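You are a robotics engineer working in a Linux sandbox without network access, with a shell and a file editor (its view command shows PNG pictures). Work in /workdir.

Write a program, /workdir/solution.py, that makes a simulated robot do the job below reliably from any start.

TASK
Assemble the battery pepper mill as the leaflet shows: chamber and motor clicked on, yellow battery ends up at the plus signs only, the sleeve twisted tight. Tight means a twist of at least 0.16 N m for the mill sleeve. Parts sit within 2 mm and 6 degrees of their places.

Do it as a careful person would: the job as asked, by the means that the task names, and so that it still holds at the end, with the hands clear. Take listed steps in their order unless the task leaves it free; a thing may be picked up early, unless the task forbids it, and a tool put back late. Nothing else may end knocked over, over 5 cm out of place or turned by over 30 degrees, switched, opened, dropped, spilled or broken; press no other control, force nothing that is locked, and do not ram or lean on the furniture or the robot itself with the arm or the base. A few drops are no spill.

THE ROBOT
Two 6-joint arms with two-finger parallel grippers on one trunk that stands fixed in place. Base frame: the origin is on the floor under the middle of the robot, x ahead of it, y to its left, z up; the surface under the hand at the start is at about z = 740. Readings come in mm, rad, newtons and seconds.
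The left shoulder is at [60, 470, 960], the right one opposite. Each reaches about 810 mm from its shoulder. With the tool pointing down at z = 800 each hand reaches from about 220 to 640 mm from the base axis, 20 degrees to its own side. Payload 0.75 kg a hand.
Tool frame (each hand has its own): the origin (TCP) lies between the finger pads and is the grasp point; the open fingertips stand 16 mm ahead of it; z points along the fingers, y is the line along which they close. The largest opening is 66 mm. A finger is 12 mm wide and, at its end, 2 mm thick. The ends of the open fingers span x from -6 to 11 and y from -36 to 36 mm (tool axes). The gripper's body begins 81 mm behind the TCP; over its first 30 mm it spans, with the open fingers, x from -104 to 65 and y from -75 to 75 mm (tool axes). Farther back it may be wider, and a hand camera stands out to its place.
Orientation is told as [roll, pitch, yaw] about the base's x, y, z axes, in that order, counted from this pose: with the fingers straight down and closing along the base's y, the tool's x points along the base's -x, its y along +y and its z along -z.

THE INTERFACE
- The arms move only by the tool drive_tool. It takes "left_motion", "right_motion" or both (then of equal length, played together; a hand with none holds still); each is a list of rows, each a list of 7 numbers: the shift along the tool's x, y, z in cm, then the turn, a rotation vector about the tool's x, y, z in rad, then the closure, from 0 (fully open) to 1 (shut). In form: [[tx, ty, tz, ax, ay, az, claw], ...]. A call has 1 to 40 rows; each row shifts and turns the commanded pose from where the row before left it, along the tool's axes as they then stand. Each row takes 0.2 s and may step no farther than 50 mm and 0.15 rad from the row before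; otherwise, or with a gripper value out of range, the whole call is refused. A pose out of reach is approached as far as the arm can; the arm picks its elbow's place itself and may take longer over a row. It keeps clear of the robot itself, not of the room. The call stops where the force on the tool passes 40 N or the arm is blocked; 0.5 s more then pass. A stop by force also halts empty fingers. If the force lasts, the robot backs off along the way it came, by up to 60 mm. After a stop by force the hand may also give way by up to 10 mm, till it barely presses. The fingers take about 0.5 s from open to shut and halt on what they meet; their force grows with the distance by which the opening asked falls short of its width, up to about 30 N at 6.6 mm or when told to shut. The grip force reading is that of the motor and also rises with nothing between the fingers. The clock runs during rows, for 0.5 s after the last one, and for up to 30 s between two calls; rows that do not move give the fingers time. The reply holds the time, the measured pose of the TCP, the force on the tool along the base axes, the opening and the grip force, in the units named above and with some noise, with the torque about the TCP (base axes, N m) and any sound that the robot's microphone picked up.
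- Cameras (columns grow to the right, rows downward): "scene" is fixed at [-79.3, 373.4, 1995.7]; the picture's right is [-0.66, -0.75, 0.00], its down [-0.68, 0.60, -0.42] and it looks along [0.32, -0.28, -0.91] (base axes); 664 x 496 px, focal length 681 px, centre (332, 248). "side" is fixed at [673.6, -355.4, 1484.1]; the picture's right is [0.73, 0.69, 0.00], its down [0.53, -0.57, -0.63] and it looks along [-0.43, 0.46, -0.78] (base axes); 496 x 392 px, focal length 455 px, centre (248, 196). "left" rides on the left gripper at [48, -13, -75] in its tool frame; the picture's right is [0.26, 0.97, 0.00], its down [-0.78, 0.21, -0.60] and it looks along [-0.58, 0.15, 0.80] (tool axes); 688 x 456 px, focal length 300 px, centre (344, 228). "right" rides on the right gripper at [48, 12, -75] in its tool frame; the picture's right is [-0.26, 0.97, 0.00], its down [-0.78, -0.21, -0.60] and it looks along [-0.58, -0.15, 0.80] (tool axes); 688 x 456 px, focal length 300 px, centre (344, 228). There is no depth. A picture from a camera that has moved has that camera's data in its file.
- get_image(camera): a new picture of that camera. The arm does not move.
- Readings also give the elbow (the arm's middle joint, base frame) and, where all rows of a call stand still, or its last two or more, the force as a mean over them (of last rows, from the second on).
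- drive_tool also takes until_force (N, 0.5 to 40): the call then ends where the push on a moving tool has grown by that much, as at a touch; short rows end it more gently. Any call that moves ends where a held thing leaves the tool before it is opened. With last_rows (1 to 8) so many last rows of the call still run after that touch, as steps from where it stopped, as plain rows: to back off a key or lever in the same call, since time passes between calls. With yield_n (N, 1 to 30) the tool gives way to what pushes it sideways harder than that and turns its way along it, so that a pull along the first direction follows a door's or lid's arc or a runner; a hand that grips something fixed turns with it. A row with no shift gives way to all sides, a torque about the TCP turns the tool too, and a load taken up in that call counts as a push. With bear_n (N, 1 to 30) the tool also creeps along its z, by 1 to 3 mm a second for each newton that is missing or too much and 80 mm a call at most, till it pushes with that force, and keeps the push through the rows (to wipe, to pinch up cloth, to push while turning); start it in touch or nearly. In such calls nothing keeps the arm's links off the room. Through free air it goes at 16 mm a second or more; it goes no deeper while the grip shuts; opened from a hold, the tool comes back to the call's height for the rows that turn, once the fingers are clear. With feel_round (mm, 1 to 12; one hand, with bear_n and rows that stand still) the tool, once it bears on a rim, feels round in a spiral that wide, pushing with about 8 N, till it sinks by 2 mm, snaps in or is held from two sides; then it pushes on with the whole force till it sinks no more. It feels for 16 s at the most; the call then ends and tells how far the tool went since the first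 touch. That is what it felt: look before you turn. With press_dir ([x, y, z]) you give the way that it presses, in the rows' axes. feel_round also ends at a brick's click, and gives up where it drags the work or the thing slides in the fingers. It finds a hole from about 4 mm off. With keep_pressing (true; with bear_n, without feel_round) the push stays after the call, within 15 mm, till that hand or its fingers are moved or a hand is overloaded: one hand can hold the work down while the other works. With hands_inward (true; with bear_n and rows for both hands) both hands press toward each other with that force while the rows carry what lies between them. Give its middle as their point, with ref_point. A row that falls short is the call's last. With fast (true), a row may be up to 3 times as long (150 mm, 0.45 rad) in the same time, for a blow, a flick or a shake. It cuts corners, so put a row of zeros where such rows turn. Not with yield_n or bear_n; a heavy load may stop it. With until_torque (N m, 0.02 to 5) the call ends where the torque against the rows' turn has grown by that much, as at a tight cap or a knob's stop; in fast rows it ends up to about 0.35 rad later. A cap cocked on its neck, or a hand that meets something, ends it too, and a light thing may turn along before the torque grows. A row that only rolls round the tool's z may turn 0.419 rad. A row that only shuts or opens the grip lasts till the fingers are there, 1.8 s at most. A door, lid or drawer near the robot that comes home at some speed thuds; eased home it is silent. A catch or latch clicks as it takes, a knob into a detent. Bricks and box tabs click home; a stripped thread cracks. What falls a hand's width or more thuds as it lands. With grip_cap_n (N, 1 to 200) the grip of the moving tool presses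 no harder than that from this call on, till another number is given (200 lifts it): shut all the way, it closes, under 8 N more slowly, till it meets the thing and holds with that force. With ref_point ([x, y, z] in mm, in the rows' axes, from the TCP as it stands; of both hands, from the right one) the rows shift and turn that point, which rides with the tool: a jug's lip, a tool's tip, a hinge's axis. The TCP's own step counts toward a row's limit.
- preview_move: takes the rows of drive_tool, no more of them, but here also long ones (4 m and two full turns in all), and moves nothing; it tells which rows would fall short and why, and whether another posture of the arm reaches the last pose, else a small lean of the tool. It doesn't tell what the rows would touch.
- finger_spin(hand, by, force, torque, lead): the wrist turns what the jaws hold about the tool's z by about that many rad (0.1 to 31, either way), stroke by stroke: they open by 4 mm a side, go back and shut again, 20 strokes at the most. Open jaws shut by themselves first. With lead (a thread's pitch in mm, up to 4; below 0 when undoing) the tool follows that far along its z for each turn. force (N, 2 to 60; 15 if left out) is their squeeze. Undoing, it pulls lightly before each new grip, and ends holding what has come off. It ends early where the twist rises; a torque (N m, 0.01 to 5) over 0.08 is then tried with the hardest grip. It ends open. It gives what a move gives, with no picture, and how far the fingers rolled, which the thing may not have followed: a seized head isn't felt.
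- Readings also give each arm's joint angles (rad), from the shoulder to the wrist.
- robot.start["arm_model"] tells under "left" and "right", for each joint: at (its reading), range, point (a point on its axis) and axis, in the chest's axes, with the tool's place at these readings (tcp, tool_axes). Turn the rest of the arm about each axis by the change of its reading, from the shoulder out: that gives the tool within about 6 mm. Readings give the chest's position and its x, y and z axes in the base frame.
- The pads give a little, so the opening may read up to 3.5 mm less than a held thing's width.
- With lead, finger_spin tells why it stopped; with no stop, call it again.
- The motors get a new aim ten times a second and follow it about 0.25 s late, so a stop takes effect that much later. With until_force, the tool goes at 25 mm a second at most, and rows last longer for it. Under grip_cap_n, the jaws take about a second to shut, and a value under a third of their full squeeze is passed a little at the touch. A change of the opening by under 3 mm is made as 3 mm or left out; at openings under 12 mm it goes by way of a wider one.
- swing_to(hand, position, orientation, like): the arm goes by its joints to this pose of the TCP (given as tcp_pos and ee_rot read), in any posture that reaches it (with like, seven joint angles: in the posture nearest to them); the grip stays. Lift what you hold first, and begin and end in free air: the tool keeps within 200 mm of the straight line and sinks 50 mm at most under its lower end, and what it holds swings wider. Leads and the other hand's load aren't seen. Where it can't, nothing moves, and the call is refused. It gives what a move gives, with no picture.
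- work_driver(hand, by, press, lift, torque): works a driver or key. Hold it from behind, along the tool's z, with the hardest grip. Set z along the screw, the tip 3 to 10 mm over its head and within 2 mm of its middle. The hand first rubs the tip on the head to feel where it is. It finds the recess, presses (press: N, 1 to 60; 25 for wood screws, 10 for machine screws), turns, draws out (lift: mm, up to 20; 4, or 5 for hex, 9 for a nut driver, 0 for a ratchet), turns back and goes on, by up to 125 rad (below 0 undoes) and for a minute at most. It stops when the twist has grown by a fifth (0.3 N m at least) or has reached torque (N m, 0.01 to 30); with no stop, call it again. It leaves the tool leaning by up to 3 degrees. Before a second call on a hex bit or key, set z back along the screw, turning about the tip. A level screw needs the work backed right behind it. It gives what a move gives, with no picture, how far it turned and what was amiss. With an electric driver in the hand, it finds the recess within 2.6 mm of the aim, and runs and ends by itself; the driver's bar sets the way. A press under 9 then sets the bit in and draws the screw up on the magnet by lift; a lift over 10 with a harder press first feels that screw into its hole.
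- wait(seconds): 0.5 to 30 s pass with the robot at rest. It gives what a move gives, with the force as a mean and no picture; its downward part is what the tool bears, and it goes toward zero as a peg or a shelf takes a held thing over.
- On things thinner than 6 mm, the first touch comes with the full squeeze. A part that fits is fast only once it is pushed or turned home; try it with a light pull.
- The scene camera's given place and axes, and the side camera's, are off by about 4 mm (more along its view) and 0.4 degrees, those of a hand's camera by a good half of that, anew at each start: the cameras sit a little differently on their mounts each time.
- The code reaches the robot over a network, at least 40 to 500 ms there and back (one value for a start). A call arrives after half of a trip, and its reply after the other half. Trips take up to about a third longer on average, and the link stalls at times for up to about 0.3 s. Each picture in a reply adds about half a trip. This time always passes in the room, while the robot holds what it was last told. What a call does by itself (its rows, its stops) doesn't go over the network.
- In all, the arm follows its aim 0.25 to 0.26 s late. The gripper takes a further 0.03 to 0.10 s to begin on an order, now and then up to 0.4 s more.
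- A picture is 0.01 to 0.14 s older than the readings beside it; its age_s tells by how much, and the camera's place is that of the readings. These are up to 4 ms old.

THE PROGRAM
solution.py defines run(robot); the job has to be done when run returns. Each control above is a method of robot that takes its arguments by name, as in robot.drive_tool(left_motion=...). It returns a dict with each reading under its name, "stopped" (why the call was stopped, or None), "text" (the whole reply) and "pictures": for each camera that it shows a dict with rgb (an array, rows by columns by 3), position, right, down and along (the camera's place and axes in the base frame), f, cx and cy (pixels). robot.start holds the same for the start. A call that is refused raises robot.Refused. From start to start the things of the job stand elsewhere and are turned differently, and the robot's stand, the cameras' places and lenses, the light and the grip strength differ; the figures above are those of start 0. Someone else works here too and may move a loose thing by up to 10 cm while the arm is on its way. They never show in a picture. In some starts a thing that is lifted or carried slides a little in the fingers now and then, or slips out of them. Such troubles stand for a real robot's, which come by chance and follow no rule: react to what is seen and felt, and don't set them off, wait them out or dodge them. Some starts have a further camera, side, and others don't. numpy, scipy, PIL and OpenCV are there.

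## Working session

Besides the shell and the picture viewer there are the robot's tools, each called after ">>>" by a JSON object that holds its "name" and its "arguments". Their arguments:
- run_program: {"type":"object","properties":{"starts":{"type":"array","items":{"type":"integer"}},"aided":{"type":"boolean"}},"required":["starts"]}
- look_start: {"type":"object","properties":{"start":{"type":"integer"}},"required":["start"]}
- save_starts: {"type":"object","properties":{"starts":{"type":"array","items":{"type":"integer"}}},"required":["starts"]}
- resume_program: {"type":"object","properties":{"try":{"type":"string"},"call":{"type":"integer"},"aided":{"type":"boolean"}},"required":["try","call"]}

Start 0 reads:
t: 0.0
left_tcp_pos: [369.3, 196.7, 1012.5]
left_ee_rot: [0.009, 0.009, 0.0]
left_ft_force: [1.2, -1.0, 0.3]
left_moment: [0.01, -0.02, 0.02]
left_width: 66.1
left_gripper_force: 0.0
left_joint angles: [0.724, 0.197, 0.0, 1.475, 0.0, 1.484, 0.723]
left_elbow: [147.1, 393.1, 1243.0]
right_tcp_pos: [286.3, -47.3, 1055.8]
right_ee_rot: [-0.01, 0.007, 0.003]
right_ft_force: [0.3, -0.2, 0.5]
right_moment: [0.0, -0.04, -0.06]
right_width: 66.1
right_gripper_force: 0.1
right_joint angles: [1.079, 0.459, 0.0, 0.934, 0.002, 1.761, 1.075]
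right_elbow: [148.0, -305.7, 1202.9]
chest position: [-0.1, -0.0, 959.9]
chest axes: [[1.0, 0.0004, 0.0], [-0.0004, 1.0, 0.0], [0.0, 0.0, 1.0]]
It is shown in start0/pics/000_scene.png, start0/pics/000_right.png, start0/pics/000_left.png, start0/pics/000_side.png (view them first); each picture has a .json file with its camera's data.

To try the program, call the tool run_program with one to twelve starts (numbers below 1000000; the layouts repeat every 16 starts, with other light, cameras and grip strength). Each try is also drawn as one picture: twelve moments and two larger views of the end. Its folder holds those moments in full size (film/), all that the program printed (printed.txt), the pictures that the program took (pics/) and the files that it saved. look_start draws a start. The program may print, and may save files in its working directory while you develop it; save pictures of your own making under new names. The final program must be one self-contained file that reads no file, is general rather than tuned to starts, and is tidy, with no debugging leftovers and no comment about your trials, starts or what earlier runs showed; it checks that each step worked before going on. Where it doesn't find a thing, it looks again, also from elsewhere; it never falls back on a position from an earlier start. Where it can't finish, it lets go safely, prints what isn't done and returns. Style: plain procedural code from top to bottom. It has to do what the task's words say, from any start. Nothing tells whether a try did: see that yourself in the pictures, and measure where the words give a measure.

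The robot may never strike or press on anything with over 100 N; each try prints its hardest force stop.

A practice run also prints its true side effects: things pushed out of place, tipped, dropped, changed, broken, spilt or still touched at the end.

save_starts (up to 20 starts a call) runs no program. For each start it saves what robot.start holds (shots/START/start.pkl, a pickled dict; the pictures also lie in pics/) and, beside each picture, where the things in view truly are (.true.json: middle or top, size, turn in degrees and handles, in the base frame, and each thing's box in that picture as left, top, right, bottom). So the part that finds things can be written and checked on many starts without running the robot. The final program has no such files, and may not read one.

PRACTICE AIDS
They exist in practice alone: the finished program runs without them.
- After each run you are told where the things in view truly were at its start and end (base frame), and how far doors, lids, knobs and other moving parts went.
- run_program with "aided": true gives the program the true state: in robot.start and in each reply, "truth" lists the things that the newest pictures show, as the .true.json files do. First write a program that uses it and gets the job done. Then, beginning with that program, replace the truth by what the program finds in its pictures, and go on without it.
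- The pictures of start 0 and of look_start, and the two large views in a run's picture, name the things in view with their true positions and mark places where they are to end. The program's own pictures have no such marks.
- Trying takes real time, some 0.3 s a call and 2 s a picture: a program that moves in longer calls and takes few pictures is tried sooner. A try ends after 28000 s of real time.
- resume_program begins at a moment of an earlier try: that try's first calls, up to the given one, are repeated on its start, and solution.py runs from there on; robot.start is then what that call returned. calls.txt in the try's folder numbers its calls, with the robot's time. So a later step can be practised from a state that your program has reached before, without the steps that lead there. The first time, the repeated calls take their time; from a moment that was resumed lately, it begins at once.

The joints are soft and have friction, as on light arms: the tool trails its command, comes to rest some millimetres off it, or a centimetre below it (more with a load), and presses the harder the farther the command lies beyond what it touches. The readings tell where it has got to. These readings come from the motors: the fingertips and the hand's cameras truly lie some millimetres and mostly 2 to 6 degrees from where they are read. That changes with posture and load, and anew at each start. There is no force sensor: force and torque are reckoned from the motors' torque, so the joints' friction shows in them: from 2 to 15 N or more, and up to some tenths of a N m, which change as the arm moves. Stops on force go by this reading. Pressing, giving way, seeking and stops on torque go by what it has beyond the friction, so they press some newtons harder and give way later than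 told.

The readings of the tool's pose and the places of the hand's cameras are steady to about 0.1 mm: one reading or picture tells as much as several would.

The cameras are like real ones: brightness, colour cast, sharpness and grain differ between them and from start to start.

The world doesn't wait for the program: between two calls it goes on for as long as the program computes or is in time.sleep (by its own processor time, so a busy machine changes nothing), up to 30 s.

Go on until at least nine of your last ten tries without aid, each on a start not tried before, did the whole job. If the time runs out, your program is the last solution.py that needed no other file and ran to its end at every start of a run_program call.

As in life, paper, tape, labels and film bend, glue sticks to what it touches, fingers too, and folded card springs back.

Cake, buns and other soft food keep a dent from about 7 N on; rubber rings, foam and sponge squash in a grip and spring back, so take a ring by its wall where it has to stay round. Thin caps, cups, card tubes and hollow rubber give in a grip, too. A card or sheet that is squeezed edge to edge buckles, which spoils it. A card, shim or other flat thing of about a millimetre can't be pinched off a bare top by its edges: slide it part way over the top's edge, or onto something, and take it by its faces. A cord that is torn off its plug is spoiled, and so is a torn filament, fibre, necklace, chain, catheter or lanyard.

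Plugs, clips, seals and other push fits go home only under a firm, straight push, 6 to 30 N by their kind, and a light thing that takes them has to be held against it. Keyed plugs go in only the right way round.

```bash
cd /workdir; ls -laR . | head -50; cat start0/pics/*.json; nproc; free -g; python3 -c "import numpy, scipy, cv2, PIL; print(numpy.__version__, scipy.__version__, cv2.__version__, PIL.__version__)"
```

```text
.:
total 16
drwxr-xr-x  4 agent agent 4096 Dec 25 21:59 .
drwxr-xr-x 22 root  root  4096 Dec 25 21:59 ..
drwxr-xr-x  2 agent agent 4096 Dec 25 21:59 pics
drwxr-xr-x  3 agent agent 4096 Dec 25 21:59 start0

./pics:
total 8
drwxr-xr-x 2 agent agent 4096 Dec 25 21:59 .
drwxr-xr-x 4 agent agent 4096 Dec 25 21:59 ..

./start0:
total 12
drwxr-xr-x 3 agent agent 4096 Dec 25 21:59 .
drwxr-xr-x 4 agent agent 4096 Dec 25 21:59 ..
drwxr-xr-x 2 agent agent 4096 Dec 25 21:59 pics

./start0/pics:
total 1748
drwxr-xr-x 2 agent agent   4096 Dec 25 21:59 .
drwxr-xr-x 3 agent agent   4096 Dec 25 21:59 ..
-rw-r--r-- 1 agent agent    191 Jan  1  1970 000_left.json
-rw-r--r-- 1 agent agent 457557 Jan  1  1970 000_left.png
-rw-r--r-- 1 agent agent    198 Jan  1  1970 000_right.json
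-rw-r--r-- 1 agent agent 476169 Jan  1  1970 000_right.png
-rw-r--r-- 1 agent agent    197 Jan  1  1970 000_scene.json
-rw-r--r-- 1 agent agent 492760 Jan  1  1970 000_scene.png
-rw-r--r-- 1 agent agent    194 Jan  1  1970 000_side.json
-rw-r--r-- 1 agent agent 330119 Jan  1  1970 000_side.png
{"position": [323.1, 183.2, 1087.4], "right": [-0.255, 0.9669, 0.0097], "down": [0.781, 0.2, 0.5917], "along": [0.5701, 0.1584, -0.8061], "f": 299.5, "cx": 344.0, "cy": 228.0, "age_s": 0.048}{"position": [238.8, -32.8, 1130.4], "right": [0.2533, 0.9673, -0.0114], "down": [0.7798, -0.1972, 0.5942], "along": [0.5725, -0.1594, -0.8043], "f": 299.5, "cx": 344.0, "cy": 228.0, "age_s": 0.024}{"position": [-79.3, 373.4, 1995.7], "right": [-0.6596, -0.7516, 0.0], "down": [-0.6818, 0.5984, -0.4208], "along": [0.3163, -0.2776, -0.9071], "f": 681.4, "cx": 332.0, "cy": 248.0, "age_s": 0.068}{"position": [673.6, -355.4, 1484.1], "right": [0.7283, 0.6853, 0.0], "down": [0.5328, -0.5662, -0.629], "along": [-0.431, 0.4581, -0.7774], "f": 454.8, "cx": 248.0, "cy": 196.0, "age_s": 0.067}2
               total        used        free      shared  buff/cache   available
Mem:               3           0           3           0           0           3
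Swap:              0           0           0
2.3.5 1.16.1 4.12.0 12.3.0
```

View /workdir/start0/pics/000_scene.png

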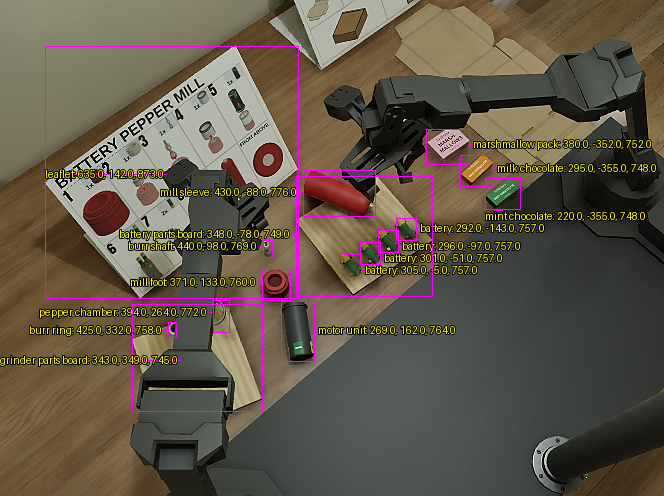

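View /workdir/start0/pics/000_right.png

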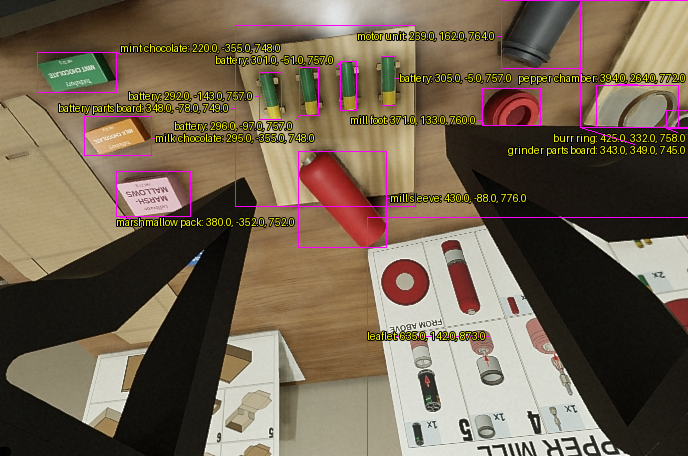

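View /workdir/start0/pics/000_left.png

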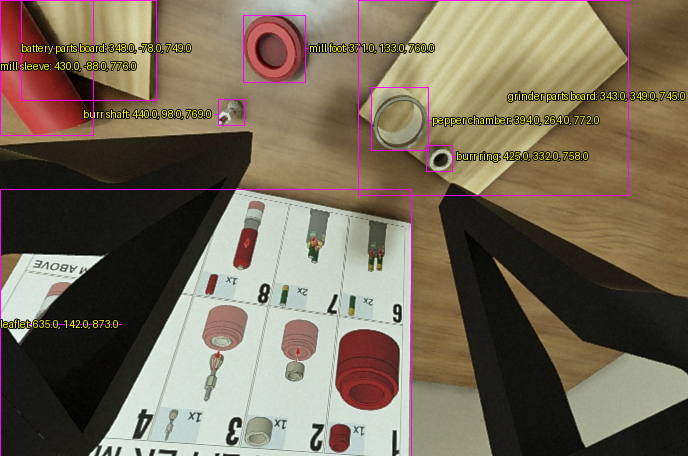

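View /workdir/start0/pics/000_side.png

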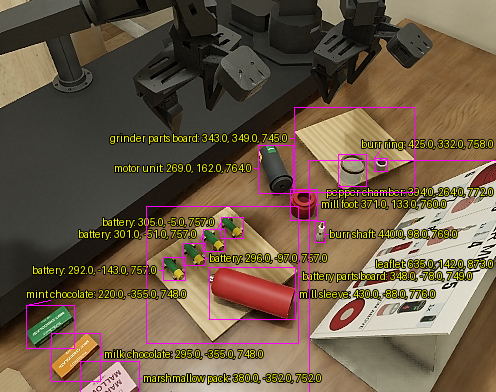

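>>> {"name": "save_starts", "arguments": {"starts": [0,1,2,3,4,5,6,7,8,9,10,11,12,13,14,15]}}

```text
shots/0: start.pkl, pics/000_scene.true.json, pics/000_right.true.json, pics/000_left.true.json, pics/000_side.true.json
shots/1: start.pkl, pics/000_scene.true.json, pics/000_right.true.json, pics/000_left.true.json, pics/000_side.true.json
shots/2: start.pkl, pics/000_scene.true.json, pics/000_right.true.json, pics/000_left.true.json, pics/000_side.true.json
shots/3: start.pkl, pics/000_scene.true.json, pics/000_right.true.json, pics/000_left.true.json, pics/000_side.true.json
shots/4: start.pkl, pics/000_scene.true.json, pics/000_right.true.json, pics/000_left.true.json, pics/000_side.true.json
shots/5: start.pkl, pics/000_scene.true.json, pics/000_right.true.json, pics/000_left.true.json, pics/000_side.true.json
shots/6: start.pkl, pics/000_scene.true.json, pics/000_right.true.json, pics/000_left.true.json, pics/000_side.true.json
shots/7: start.pkl, pics/000_scene.true.json, pics/000_right.true.json, pics/000_left.true.json, pics/000_side.true.json
shots/8: start.pkl, pics/000_scene.true.json, pics/000_right.true.json, pics/000_left.true.json, pics/000_side.true.json
shots/9: start.pkl, pics/000_scene.true.json, pics/000_right.true.json, pics/000_left.true.json, pics/000_side.true.json
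shots/10: start.pkl, pics/000_scene.true.json, pics/000_right.true.json, pics/000_left.true.json, pics/000_side.true.json
shots/11: start.pkl, pics/000_scene.true.json, pics/000_right.true.json, pics/000_left.true.json, pics/000_side.true.json
shots/12: start.pkl, pics/000_scene.true.json, pics/000_right.true.json, pics/000_left.true.json, pics/000_side.true.json
shots/13: start.pkl, pics/000_scene.true.json, pics/000_right.true.json, pics/000_left.true.json, pics/000_side.true.json
shots/14: start.pkl, pics/000_scene.true.json, pics/000_right.true.json, pics/000_left.true.json, pics/000_side.true.json
shots/15: start.pkl, pics/000_scene.true.json, pics/000_right.true.json, pics/000_left.true.json, pics/000_side.true.json
```

```bash
cd /workdir; ls -R shots | head -40; cat shots/0/pics/*scene.true.json; python3 -c "
import pickle
d=pickle.load(open('shots/0/start.pkl','rb'))
for k,v in d.items():
    if k!='pictures': print(k, v)
"
```

```text
shots:
0
1
10
11
12
13
14
15
2
3
4
5
6
7
8
9

shots/0:
pics
start.pkl

shots/0/pics:
000_left.json
000_left.png
000_left.true.json
000_right.json
000_right.png
000_right.true.json
000_scene.json
000_scene.png
000_scene.true.json
000_side.json
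000_side.png
000_side.true.json

shots/1:
pics
start.pkl

{"time_s": 0.0, "things": [{"name": "mill foot", "centre": [371.0, 133.0, 760.0], "size": [52.0, 52.0, 41.0], "yaw": -82.0, "tilt": 0, "foot_top_z": [740.0, 781.0], "box": [262, 269, 290, 300]}, {"name": "burr ring", "centre": [425.0, 332.0, 758.0], "size": [26.0, 26.0, 16.0], "yaw": 138.0, "tilt": 0, "foot_top_z": [750.0, 766.0], "box": [168, 322, 176, 337]}, {"name": "burr shaft", "centre": [440.0, 98.0, 769.0], "size": [16.0, 16.0, 58.0], "yaw": -61.0, "tilt": 0, "foot_top_z": [740.0, 798.0], "box": [263, 240, 272, 257]}, {"name": "battery", "centre": [305.0, -5.0, 757.0], "size": [14.0, 14.0, 50.0], "yaw": -95.0, "tilt": 90, "foot_top_z": [749.0, 765.0], "box": [341, 254, 361, 277]}, {"name": "battery", "centre": [301.0, -51.0, 757.0], "size": [14.0, 14.0, 50.0], "yaw": -95.0, "tilt": 90, "foot_top_z": [749.0, 765.0], "box": [360, 242, 380, 264]}, {"name": "battery", "centre": [296.0, -97.0, 757.0], "size": [14.0, 14.0, 50.0], "yaw": -95.0, "tilt": 90, "foot_top_z": [749.0, 765.0], "box": [378, 230, 398, 252]}, {"name": "battery", "centre": [292.0, -143.0, 757.0], "size": [14.0, 14.0, 50.0], "yaw": -95.0, "tilt": 90, "foot_top_z": [749.0, 765.0], "box": [396, 218, 416, 240]}, {"name": "pepper chamber", "centre": [394.0, 264.0, 772.0], "size": [52.0, 52.0, 45.0], "yaw": -75.0, "tilt": 0, "foot_top_z": [750.0, 795.0], "box": [213, 300, 229, 332]}, {"name": "motor unit", "centre": [269.0, 162.0, 764.0], "size": [52.0, 52.0, 105.0], "yaw": 60.0, "tilt": 92, "foot_top_z": [727.0, 802.0], "box": [281, 301, 314, 361]}, {"name": "mill sleeve", "centre": [430.0, -88.0, 776.0], "size": [52.0, 52.0, 146.0], "yaw": -155.0, "tilt": 90, "foot_top_z": [750.0, 802.0], "box": [303, 170, 375, 216]}, {"name": "grinder parts board",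 "centre": [343.0, 349.0, 745.0], "size": [190.0, 200.0, 10.0], "yaw": -109.0, "tilt": 0, "foot_top_z": [740.0, 750.0], "box": [132, 304, 262, 411]}, {"name": "battery parts board", "centre": [348.0, -78.0, 749.0], "size": [200.0, 200.0, 19.0], "yaw": -95.0, "tilt": 0, "foot_top_z": [740.0, 759.0], "box": [296, 176, 432, 296]}, {"name": "leaflet", "centre": [635.0, 142.0, 873.0], "size": [420.0, 193.0, 265.0], "yaw": -87.0, "tilt": 0, "foot_top_z": [740.0, 1005.0], "box": [45, 46, 298, 298]}, {"name": "milk chocolate", "centre": [295.0, -355.0, 748.0], "size": [70.0, 30.0, 16.0], "yaw": -87.0, "tilt": 0, "foot_top_z": [740.0, 756.0], "box": [460, 155, 493, 186]}, {"name": "mint chocolate", "centre": [220.0, -355.0, 748.0], "size": [70.0, 30.0, 16.0], "yaw": -93.0, "tilt": 0, "foot_top_z": [740.0, 756.0], "box": [485, 178, 520, 209]}, {"name": "marshmallow pack", "centre": [380.0, -352.0, 752.0], "size": [75.0, 52.0, 24.0], "yaw": -94.0, "tilt": 0, "foot_top_z": [740.0, 764.0], "box": [426, 129, 469, 164]}]}stopped None
text t: 0.0
left_tcp_pos: [369.3, 196.7, 1012.5]
left_ee_rot: [0.009, 0.009, 0.0]
left_ft_force: [1.2, -1.0, 0.3]
left_moment: [0.01, -0.02, 0.02]
left_width: 66.1
left_gripper_force: 0.0
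left_joint angles: [0.724, 0.197, 0.0, 1.475, 0.0, 1.484, 0.723]
left_elbow: [147.1, 393.1, 1243.0]
right_tcp_pos: [286.3, -47.3, 1055.8]
right_ee_rot: [-0.01, 0.007, 0.003]
right_ft_force: [0.3, -0.2, 0.5]
right_moment: [0.0, -0.04, -0.06]
right_width: 66.1
right_gripper_force: 0.1
right_joint angles: [1.079, 0.459, 0.0, 0.934, 0.002, 1.761, 1.075]
right_elbow: [148.0, -305.7, 1202.9]
chest position: [-0.1, -0.0, 959.9]
chest axes: [[1.0, 0.0004, 0.0], [-0.0004, 1.0, 0.0], [0.0, 0.0, 1.0]]
t 0.0
left_tcp_pos [369.3, 196.7, 1012.5]
left_ee_rot [0.009, 0.009, 0.0]
left_ft_force [1.2, -1.0, 0.3]
left_moment [0.01, -0.02, 0.02]
left_width 66.1
left_gripper_force 0.0
left_joint angles [0.724, 0.197, 0.0, 1.475, 0.0, 1.484, 0.723]
left_elbow [147.1, 393.1, 1243.0]
right_tcp_pos [286.3, -47.3, 1055.8]
right_ee_rot [-0.01, 0.007, 0.003]
right_ft_force [0.3, -0.2, 0.5]
right_moment [0.0, -0.04, -0.06]
right_width 66.1
right_gripper_force 0.1
right_joint angles [1.079, 0.459, 0.0, 0.934, 0.002, 1.761, 1.075]
right_elbow [148.0, -305.7, 1202.9]
chest position [-0.1, -0.0, 959.9]
chest axes [[1.0, 0.0004, 0.0], [-0.0004, 1.0, 0.0], [0.0, 0.0, 1.0]]
arm_model {'left': {'at': [0.72449, 0.19652, 0.0, 1.47533, 0.00052, 1.48283, 0.72309], 'range': [[-3.05433, 3.05433], [-1.81514, 1.22173], [0.0, 0.0], [0.03491, 3.10669], [-3.05433, 3.05433], [-1.8326, 2.19911], [-3.05433, 3.05433]], 'point': [[60.0, 470.0, -48.0], [60.0, 470.0, 0.0], [60.0, 470.0, 0.0], [147.6, 392.5, 282.6], [296.6, 260.6, 262.4], [371.1, 194.7, 252.3], [370.0, 195.5, 147.6]], 'axis': [[0.0, 0.0, -1.0], [0.6628, 0.7488, 0.0], [0.0, 0.0, 0.0], [0.6628, 0.7488, 0.0], [-0.745, 0.6594, 0.1009], [0.6627, 0.7489, -0.0005], [0.0101, -0.0083, 0.9999]], 'slides': [False, False, False, False, False, False, False], 'tcp': [369.2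, 196.3, 52.6], 'tool_axes': [[-1.0, 0.0005, 0.0093], [0.0006, 1.0, 0.0083], [-0.0093, 0.0083, -0.9999]]}, 'right': {'at': [1.07879, 0.45867, 0.0, 0.9341, 0.00175, 1.76069, 1.07512], 'range': [[-3.05433, 3.05433], [-1.81514, 1.22173], [0.0, 0.0], [0.03491, 3.10669], [-3.05433, 3.05433], [-1.8326, 2.19911], [-3.05433, 3.05433]], 'point': [[60.0, -470.0, -48.1], [60.0, -470.0, 0.0], [60.0, -470.0, 0.0], [148.0, -305.9, 242.6], [240.9, -132.4, 278.0], [287.4, -45.6, 295.8], [286.7, -46.6, 191.0]], 'axis': [[0.0, 0.0, 1.0], [-0.8814, 0.4723, 0.0], [0.0, 0.0, 0.0], [-0.8814, 0.4723, 0.0], [0.4649, 0.8675, 0.1771], [-0.8816, 0.4721, 0.0017], [-0.0071, -0.0097, -0.9999]], 'slides': [False, False, False, False, False, False, False], 'tcp': [286.1, -47.5, 96.0], 'tool_axes': [[-1.0, -0.0032, 0.0063], [-0.0033, 0.9999, -0.0096], [-0.0063, -0.0097, -0.9999]]}}
```

```bash
cd /workdir; mkdir -p dev; cat > dev/mosaic.py <<'E'
import sys, cv2, numpy as np
def mosaic(files, out, cols=3, scale=1.0, labels=None):
    ims=[cv2.imread(f) if isinstance(f,str) else f for f in files]
    h=max(i.shape[0] for i in ims); w=max(i.shape[1] for i in ims)
    rows=(len(ims)+cols-1)//cols
    M=np.zeros((rows*h,cols*w,3),np.uint8)
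    for k,i in enumerate(ims):
        i=i.copy()
        lab=labels[k] if labels else (files[k][-32:] if isinstance(files[k],str) else str(k))
        cv2.putText(i,lab,(3,14),cv2.FONT_HERSHEY_SIMPLEX,0.45,(0,255,255),1)
        M[(k//cols)*h:(k//cols)*h+i.shape[0],(k%cols)*w:(k%cols)*w+i.shape[1]]=i
    if scale!=1: M=cv2.resize(M,None,fx=scale,fy=scale,interpolation=cv2.INTER_AREA if scale<1 else cv2.INTER_CUBIC)
    cv2.imwrite(out,M)
if __name__=='__main__':
    mosaic(sys.argv[4:],sys.argv[1],int(sys.argv[2]),float(sys.argv[3]))
E
python3 dev/mosaic.py dev/m1.png 3 1 shots/{0,1,2,3,4,5}/pics/000_scene.png
python3 - <<'E'
import json,glob
for s in range(16):
    T={}
    for f in glob.glob(f'shots/{s}/pics/*.true.json'):
        for t in json.load(open(f))['things']:
            T[(t['name'],tuple(t['centre']))]=t
    print('start',s, json.load(open(f'shots/{s}/pics/000_scene.json'))['position'], json.load(open(f'shots/{s}/pics/000_side.json'))['position'])
    print('; '.join(f"{t['name'].replace('mill ','').replace('parts ','')} {[int(c) for c in t['centre']]} y{int(t['yaw'])} t{t['tilt']}" for k,t in sorted(T.items()) if any(w in t['name'] for w in ['mill','burr','batt','pepper','motor','board','leaflet'])))
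E
```

```text
start 0 [-79.3, 373.4, 1995.7] [673.6, -355.4, 1484.1]
battery [292, -143, 757] y-95 t90; battery [296, -97, 757] y-95 t90; battery [301, -51, 757] y-95 t90; battery [305, -5, 757] y-95 t90; battery board [348, -78, 749] y-95 t0; burr ring [425, 332, 758] y138 t0; burr shaft [440, 98, 769] y-61 t0; grinder board [343, 349, 745] y-109 t0; leaflet [635, 142, 873] y-87 t0; foot [371, 133, 760] y-82 t0; sleeve [430, -88, 776] y-155 t90; motor unit [269, 162, 764] y60 t92; pepper chamber [394, 264, 772] y-75 t0
start 1 [699.0, 272.7, 1699.7] [253.6, 697.9, 1554.2]
battery [393, -113, 757] y-95 t90; battery [398, -67, 757] y-95 t90; battery [402, -21, 757] y-95 t90; battery [406, 25, 757] y-95 t90; battery board [450, -48, 749] y-95 t0; burr ring [582, 99, 748] y125 t0; burr shaft [590, 236, 769] y79 t0; grinder board [475, 385, 745] y-94 t0; leaflet [753, 146, 873] y-89 t0; foot [472, 134, 760] y-114 t0; sleeve [491, -4, 776] y-36 t90; motor unit [507, 246, 764] y-103 t92; pepper chamber [525, 427, 772] y1 t0
start 2 [-77.3, 238.3, 2054.4] [-134.4, -511.4, 1331.5]
battery [341, -202, 757] y-97 t90; battery [347, -156, 757] y-97 t90; battery [353, -110, 757] y-97 t90; battery [358, -65, 757] y-97 t90; battery board [399, -139, 749] y-97 t0; burr ring [448, 393, 748] y-153 t0; burr shaft [358, 170, 779] y-133 t0; grinder board [390, 254, 745] y-88 t0; leaflet [669, 91, 873] y-92 t0; foot [396, 43, 760] y-83 t0; sleeve [469, -198, 776] y78 t90; motor unit [349, 230, 774] y132 t92; pepper chamber [462, 206, 772] y-66 t0
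start 3 [76.0, 268.8, 1749.1] [685.7, 854.3, 1363.2]
battery [405, -125, 757] y-90 t90; battery [405, -79, 757] y-90 t90; battery [405, -33, 757] y-90 t90; battery [405, 13, 757] y-90 t90; battery board [455, -55, 749] y-90 t0; burr ring [584, 92, 748] y116 t0; burr shaft [315, 268, 769] y-178 t0; grinder board [476, 398, 745] y-93 t0; leaflet [715, 160, 873] y-90 t0; foot [474, 198, 760] y-92 t0; sleeve [567, -41, 773] y-83 t98; motor unit [602, 432, 764] y-92 t92; pepper chamber [514, 304, 772] y67 t0
start 4 [719.5, 126.1, 1717.1] [7.4, 705.4, 1326.8]
battery [455, -175, 757] y-90 t90; battery [455, -129, 757] y-90 t90; battery [455, -83, 757] y-90 t90; battery [455, -37, 757] y-90 t90; battery board [505, -105, 749] y-90 t0; burr ring [548, 344, 758] y60 t0; burr shaft [604, 186, 769] y-69 t0; grinder board [490, 333, 745] y-103 t0; foot [507, 113, 760] y-80 t0; sleeve [597, -70, 776] y-152 t90; motor unit [358, 396, 770] y158 t98; pepper chamber [493, 397, 772] y-56 t0
start 5 [403.3, 281.7, 1780.7] [-114.0, -926.3, 2071.5]
battery [388, -220, 757] y-97 t90; battery [394, -175, 757] y-97 t90; battery [399, -129, 757] y-97 t90; battery [405, -84, 757] y-97 t90; battery board [446, -158, 749] y-97 t0; burr ring [499, 119, 748] y58 t0; burr shaft [543, 137, 769] y-171 t0; grinder board [450, 266, 745] y-92 t0; leaflet [741, 50, 873] y-89 t0; foot [497, 46, 760] y-96 t0; sleeve [528, -158, 776] y-142 t90; motor unit [367, 404, 764] y105 t92; pepper chamber [562, 257, 769] y-143 t19
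start 6 [116.9, 95.6, 1761.3] [616.1, -352.4, 1554.7]
battery [305, -175, 757] y-90 t90; battery [305, -129, 757] y-90 t90; battery [305, -83, 757] y-90 t90; battery [305, -37, 757] y-90 t90; battery board [355, -105, 749] y-90 t0; burr ring [453, 443, 753] y-145 t32; burr shaft [495, 181, 769] y114 t0; grinder board [379, 342, 745] y-94 t0; leaflet [643, 116, 873] y-96 t0; foot [370, 78, 760] y-77 t0; sleeve [453, -123, 776] y177 t90; motor unit [371, 208, 770] y-100 t98; pepper chamber [421, 324, 772] y-120 t0
start 7 [84.5, -113.7, 1749.7] [749.0, 561.0, 1447.0]
battery [341, -311, 757] y-96 t90; battery [346, -265, 757] y-96 t90; battery [351, -219, 757] y-96 t90; battery [356, -174, 757] y-96 t90; battery board [398, -247, 749] y-96 t0; burr ring [302, 98, 753] y-60 t29; burr shaft [488, -36, 769] y-67 t0; grinder board [400, 174, 745] y-76 t0; leaflet [685, -67, 873] y-90 t0; foot [427, -9, 760] y-122 t0; sleeve [497, -252, 775] y149 t89; motor unit [344, 286, 764] y118 t92; pepper chamber [524, 139, 769] y-21 t20
start 8 [201.2, 96.7, 1780.9] [-345.0, -611.5, 1655.8]
battery [343, -165, 757] y-95 t90; battery [347, -119, 757] y-95 t90; battery [352, -73, 757] y-95 t90; battery [356, -27, 757] y-95 t90; battery board [399, -100, 749] y-95 t0; burr ring [403, 252, 758] y-153 t0; burr shaft [262, 200, 769] y-120 t0; grinder board [398, 318, 745] y-87 t0; leaflet [698, 130, 873] y-87 t0; foot [409, 75, 760] y-82 t0; sleeve [490, -125, 776] y140 t90; motor unit [510, 329, 770] y65 t98; pepper chamber [522, 234, 767] y14 t13
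start 9 [648.0, -137.6, 1684.4] [-172.7, -906.7, 2063.6]
battery [405, -275, 757] y-90 t90; battery [405, -229, 757] y-90 t90; battery [405, -183, 757] y-90 t90; battery [405, -137, 757] y-90 t90; battery board [455, -205, 749] y-90 t0; burr ring [331, 75, 748] y-90 t0; burr shaft [400, -18, 769] y-47 t0; grinder board [466, 223, 745] y-106 t0; foot [503, 20, 760] y-128 t0; sleeve [583, -188, 766] y-4 t90; motor unit [324, 216, 770] y-166 t98; pepper chamber [495, 152, 772] y-2 t0
start 10 [-109.3, 419.0, 2043.6] [753.0, -365.1, 1421.6]
battery [284, -87, 757] y-119 t90; battery [306, -47, 757] y-119 t90; battery [328, -6, 757] y-119 t90; battery [350, 34, 757] y-119 t90; battery board [361, -50, 749] y-119 t0; burr ring [292, 149, 748] y61 t0; burr shaft [294, 228, 769] y-64 t0; grinder board [339, 364, 745] y-92 t0; foot [380, 166, 760] y-89 t0; sleeve [395, -54, 776] y-165 t90; motor unit [366, 434, 772] y-40 t90; pepper chamber [317, 309, 772] y-118 t0
start 11 [483.3, 27.6, 1802.5] [319.7, -572.8, 1459.8]
battery [349, -175, 757] y-94 t90; battery [353, -129, 757] y-94 t90; battery [356, -83, 757] y-94 t90; battery [359, -37, 757] y-94 t90; battery board [404, -109, 749] y-94 t0; burr ring [293, 113, 748] y-90 t0; burr shaft [369, 182, 769] y65 t0; grinder board [417, 349, 745] y-73 t0; leaflet [701, 109, 873] y-82 t0; foot [447, 129, 760] y-76 t0; sleeve [502, -153, 776] y159 t90; motor unit [473, 429, 774] y-162 t93; pepper chamber [449, 303, 772] y0 t0
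start 12 [-34.5, 84.5, 2069.9] [223.4, -592.0, 1419.1]
battery [355, -225, 757] y-90 t90; battery [355, -179, 757] y-90 t90; battery [355, -133, 757] y-90 t90; battery [355, -87, 757] y-90 t90; battery board [405, -155, 749] y-90 t0; burr ring [383, 400, 748] y-139 t0; burr shaft [271, 333, 747] y76 t93; grinder board [405, 240, 745] y-93 t0; leaflet [679, 29, 873] y-87 t0; foot [407, 29, 760] y-87 t0; sleeve [513, -111, 776] y142 t90; motor unit [481, 8, 764] y151 t92; pepper chamber [406, 186, 772] y92 t0
start 13 [516.0, 302.9, 1730.6] [50.1, 749.4, 1358.5]
battery [399, -214, 757] y-100 t90; battery [407, -168, 757] y-100 t90; battery [415, -123, 757] y-100 t90; battery [424, -78, 757] y-100 t90; battery board [460, -154, 749] y-100 t0; burr ring [418, 371, 753] y-87 t33; burr shaft [330, 218, 769] y104 t0; grinder board [443, 265, 745] y-93 t0; leaflet [706, 62, 873] y-91 t0; foot [482, 79, 760] y-112 t0; sleeve [528, -138, 776] y120 t90; motor unit [319, 127, 764] y138 t92; pepper chamber [524, 208, 772] y100 t0
start 14 [30.3, 286.3, 2021.1] [840.0, -273.1, 1520.6]
battery [351, -211, 757] y-99 t90; battery [358, -166, 757] y-99 t90; battery [366, -120, 757] y-99 t90; battery [373, -75, 757] y-99 t90; battery board [412, -151, 749] y-99 t0; burr ring [535, 301, 748] y40 t0; burr shaft [498, 71, 769] y-93 t0; grinder board [419, 295, 745] y-83 t0; leaflet [701, 29, 873] y-96 t0; foot [408, 88, 760] y-70 t0; sleeve [441, -208, 776] y-130 t90; motor unit [329, 90, 764] y29 t92; pepper chamber [463, 305, 772] y47 t0
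start 15 [-99.3, 43.7, 1983.5] [548.9, 769.5, 1387.1]
battery [419, -90, 757] y-94 t90; battery [422, -45, 757] y-94 t90; battery [425, 1, 757] y-94 t90; battery [428, 47, 757] y-94 t90; battery board [474, -24, 749] y-94 t0; burr ring [350, 362, 753] y-105 t31; burr shaft [323, 93, 769] y-147 t0; grinder board [461, 347, 745] y-107 t0; foot [491, 138, 760] y-91 t0; sleeve [523, -27, 823] y-94 t0; motor unit [332, 237, 764] y-115 t92; pepper chamber [540, 271, 772] y24 t0
```

View /workdir/dev/m1.png

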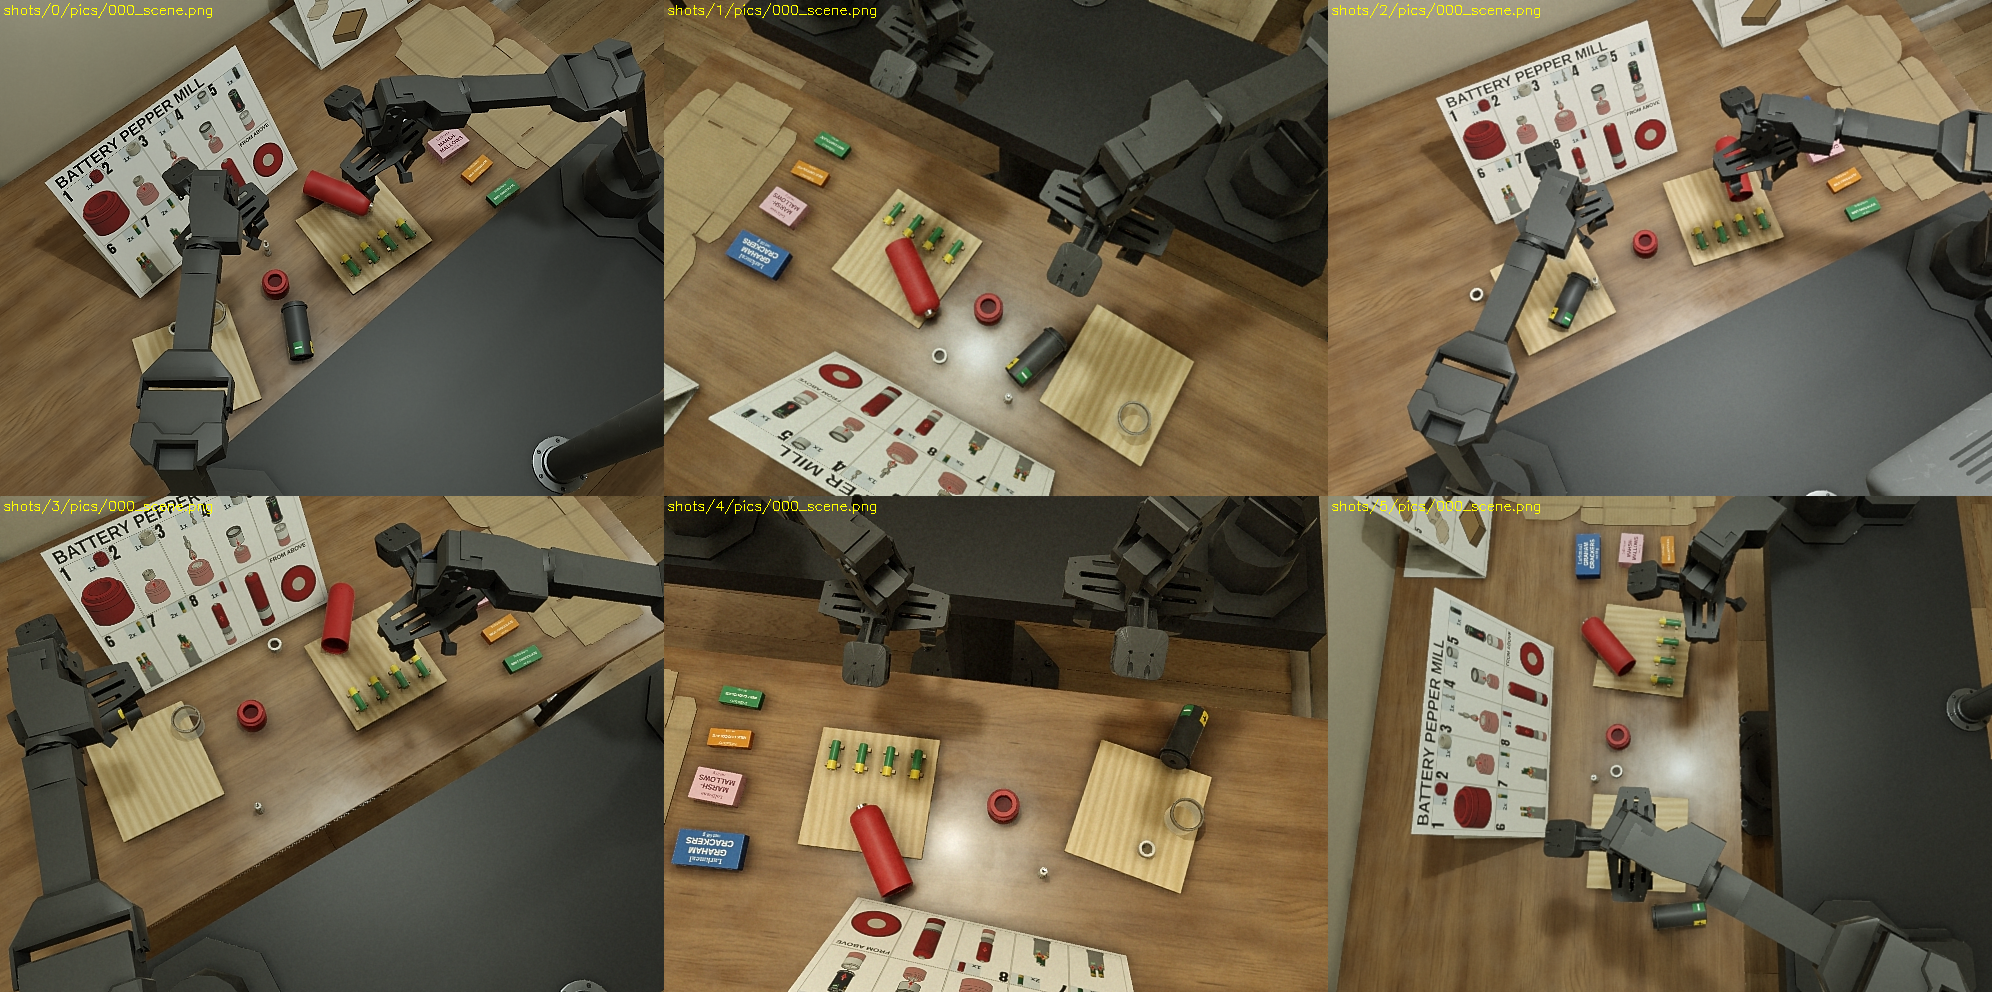

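```bash
cd /workdir; python3 dev/mosaic.py dev/m1.png 3 1 shots/{6,7,8,9,10,11}/pics/000_scene.png; python3 dev/mosaic.py dev/m2.png 2 1 shots/{12,13,14,15}/pics/000_scene.png
```

```text
(no output)
```

View /workdir/dev/m1.png

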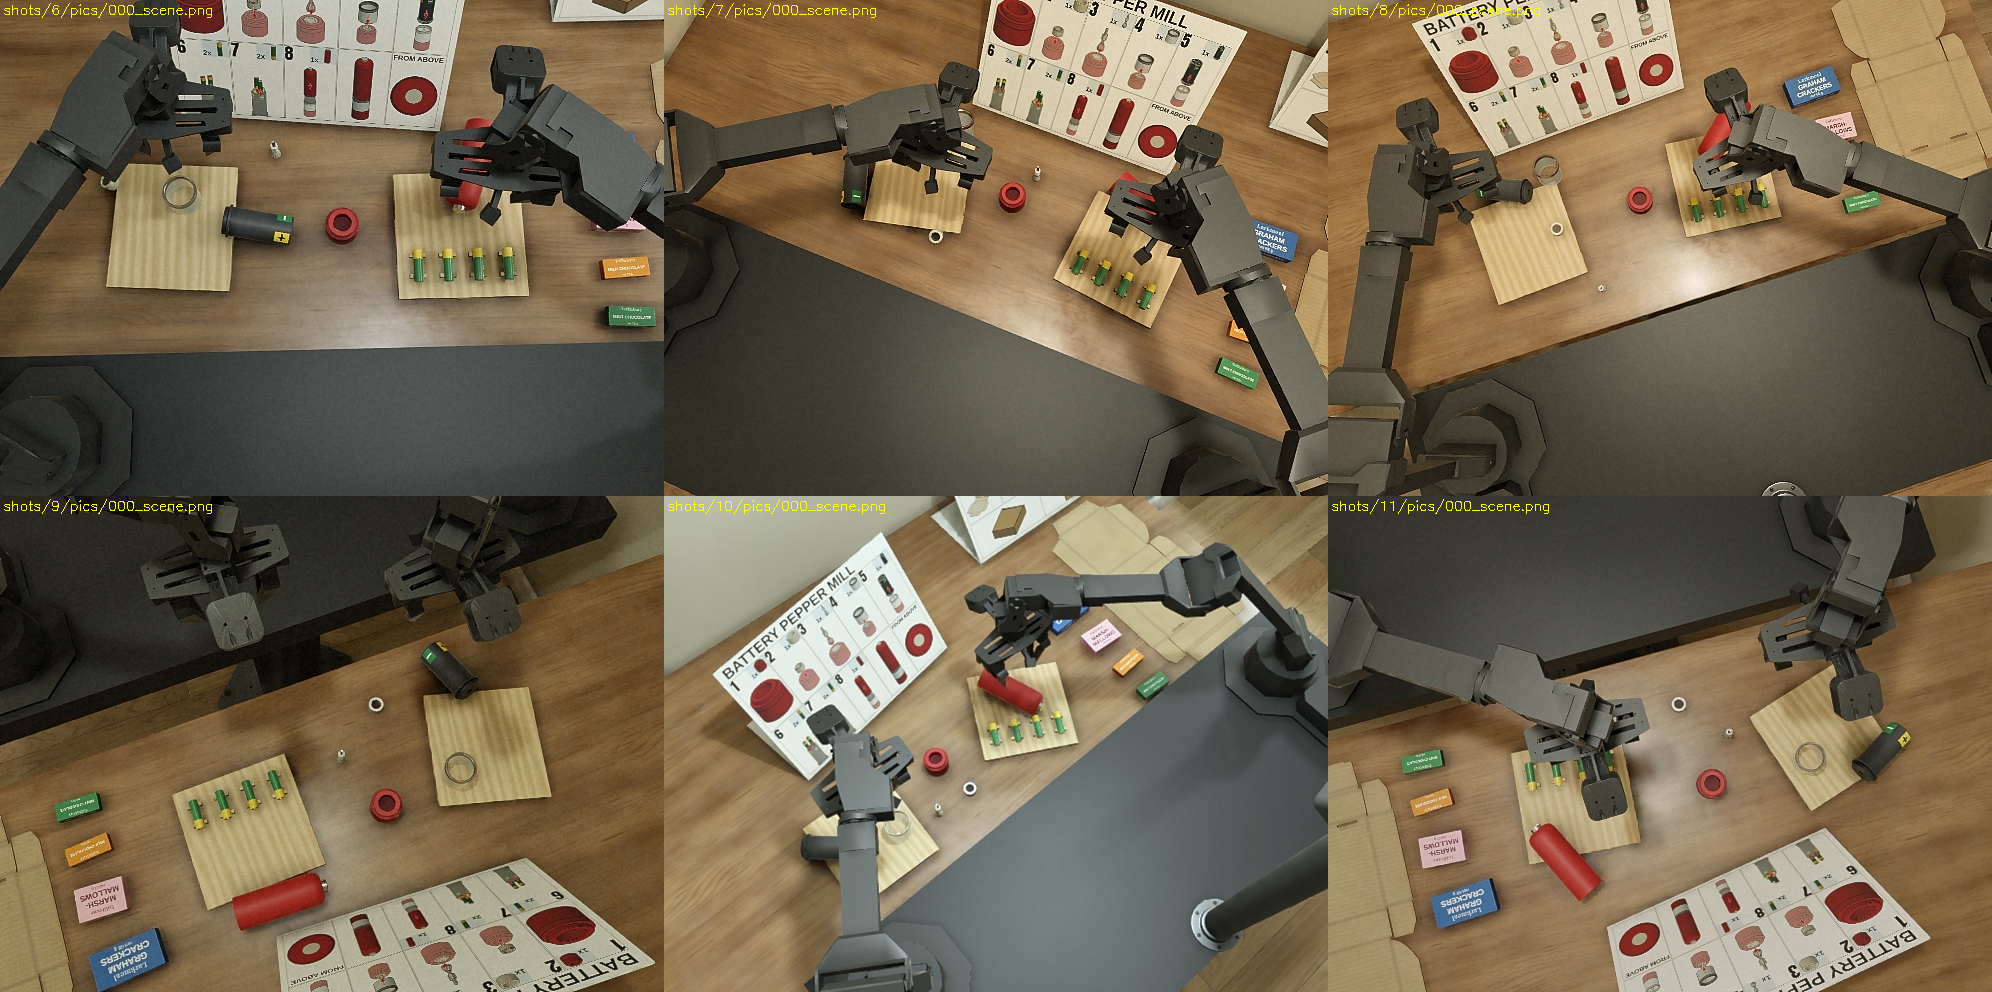

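View /workdir/dev/m2.png

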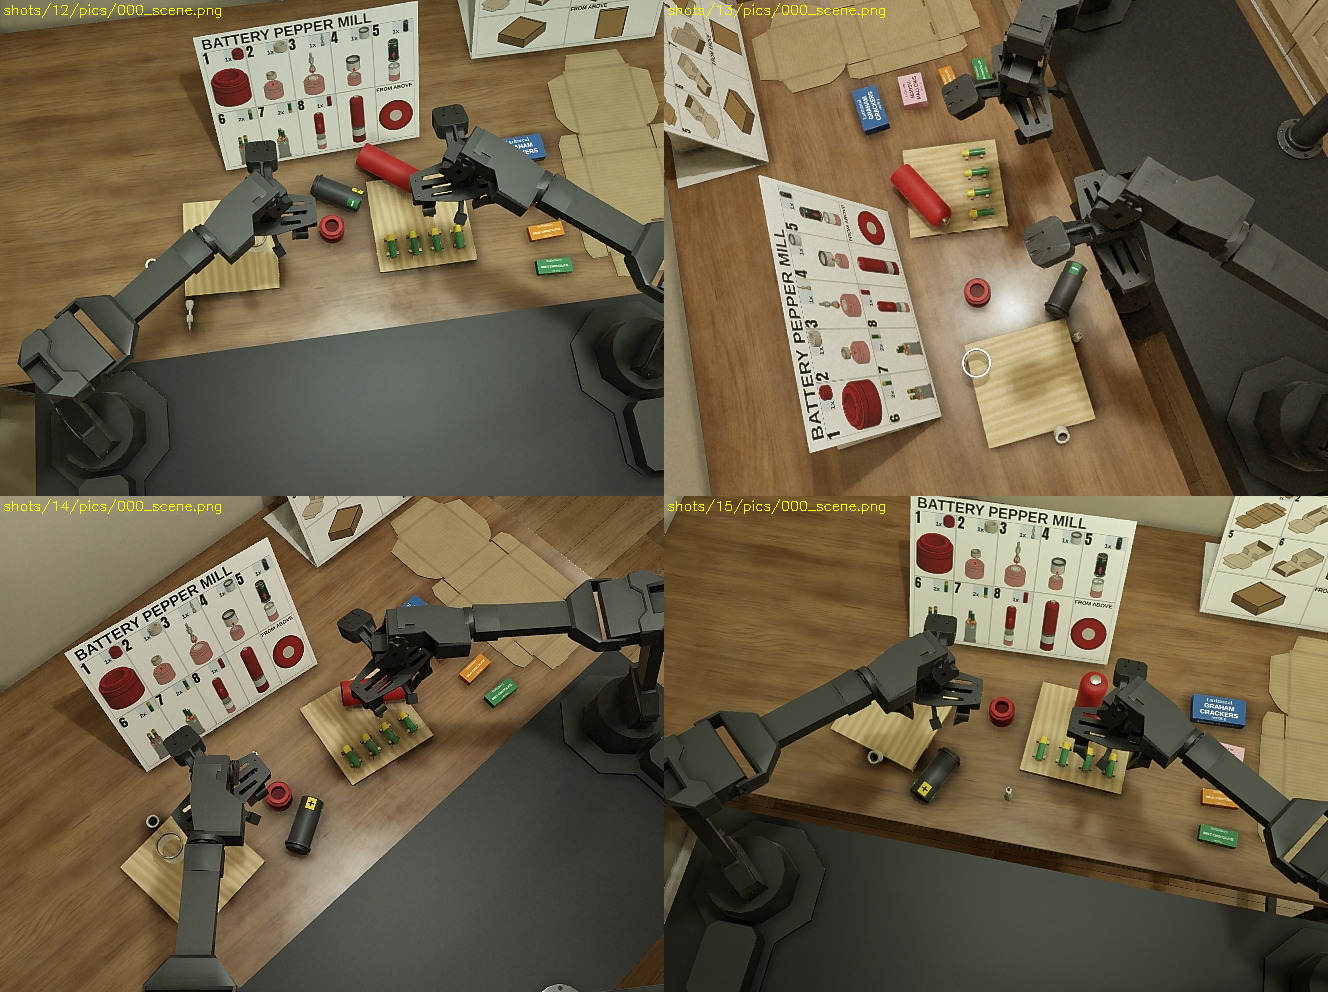

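>>> {"name": "look_start", "arguments": {"start": 15}}

```text
t: 0.0
left_tcp_pos: [352.7, 224.8, 989.1]
left_ee_rot: [0.007, 0.003, -0.002]
left_ft_force: [0.6, -0.2, -0.1]
left_moment: [0.02, 0.02, 0.02]
left_width: 66.0
left_gripper_force: 0.2
left_joint angles: [0.698, 0.103, 0.0, 1.682, -0.002, 1.365, 0.696]
left_elbow: [129.1, 412.1, 1252.0]
right_tcp_pos: [348.0, -61.7, 961.8]
right_ee_rot: [-0.014, 0.009, 0.002]
right_ft_force: [-0.7, 0.1, -0.8]
right_moment: [-0.03, 0.02, -0.01]
right_width: 66.0
right_gripper_force: 0.0
right_joint angles: [0.956, 0.534, 0.0, 1.126, 0.0, 1.497, 0.953]
right_elbow: [178.1, -302.8, 1187.9]
chest position: [0.1, -0.0, 960.0]
chest axes: [[1.0, 0.0, 0.0], [0.0, 1.0, 0.0], [0.0, 0.0, 1.0]]
pictures: runs/002_start15/pics/000_scene.png, runs/002_start15/pics/000_right.png, runs/002_start15/pics/000_left.png, runs/002_start15/pics/000_side.png
```

```bash
cd /workdir; python3 - <<'E'
import cv2
a=cv2.imread('shots/15/pics/000_scene.png')[0:180,230:490]
b=cv2.imread('shots/7/pics/000_scene.png')[0:180,300:590]
import sys; sys.path.insert(0,'dev')
from mosaic import mosaic
mosaic([cv2.resize(x,None,fx=3.4,fy=3.4,interpolation=cv2.INTER_CUBIC) for x in (a,b)],'dev/m1.png',2)
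E
python3 dev/mosaic.py dev/m2.png 3 0.9 shots/{3,6,7,8,12,15}/pics/000_left.png
```

```text
(no output)
```

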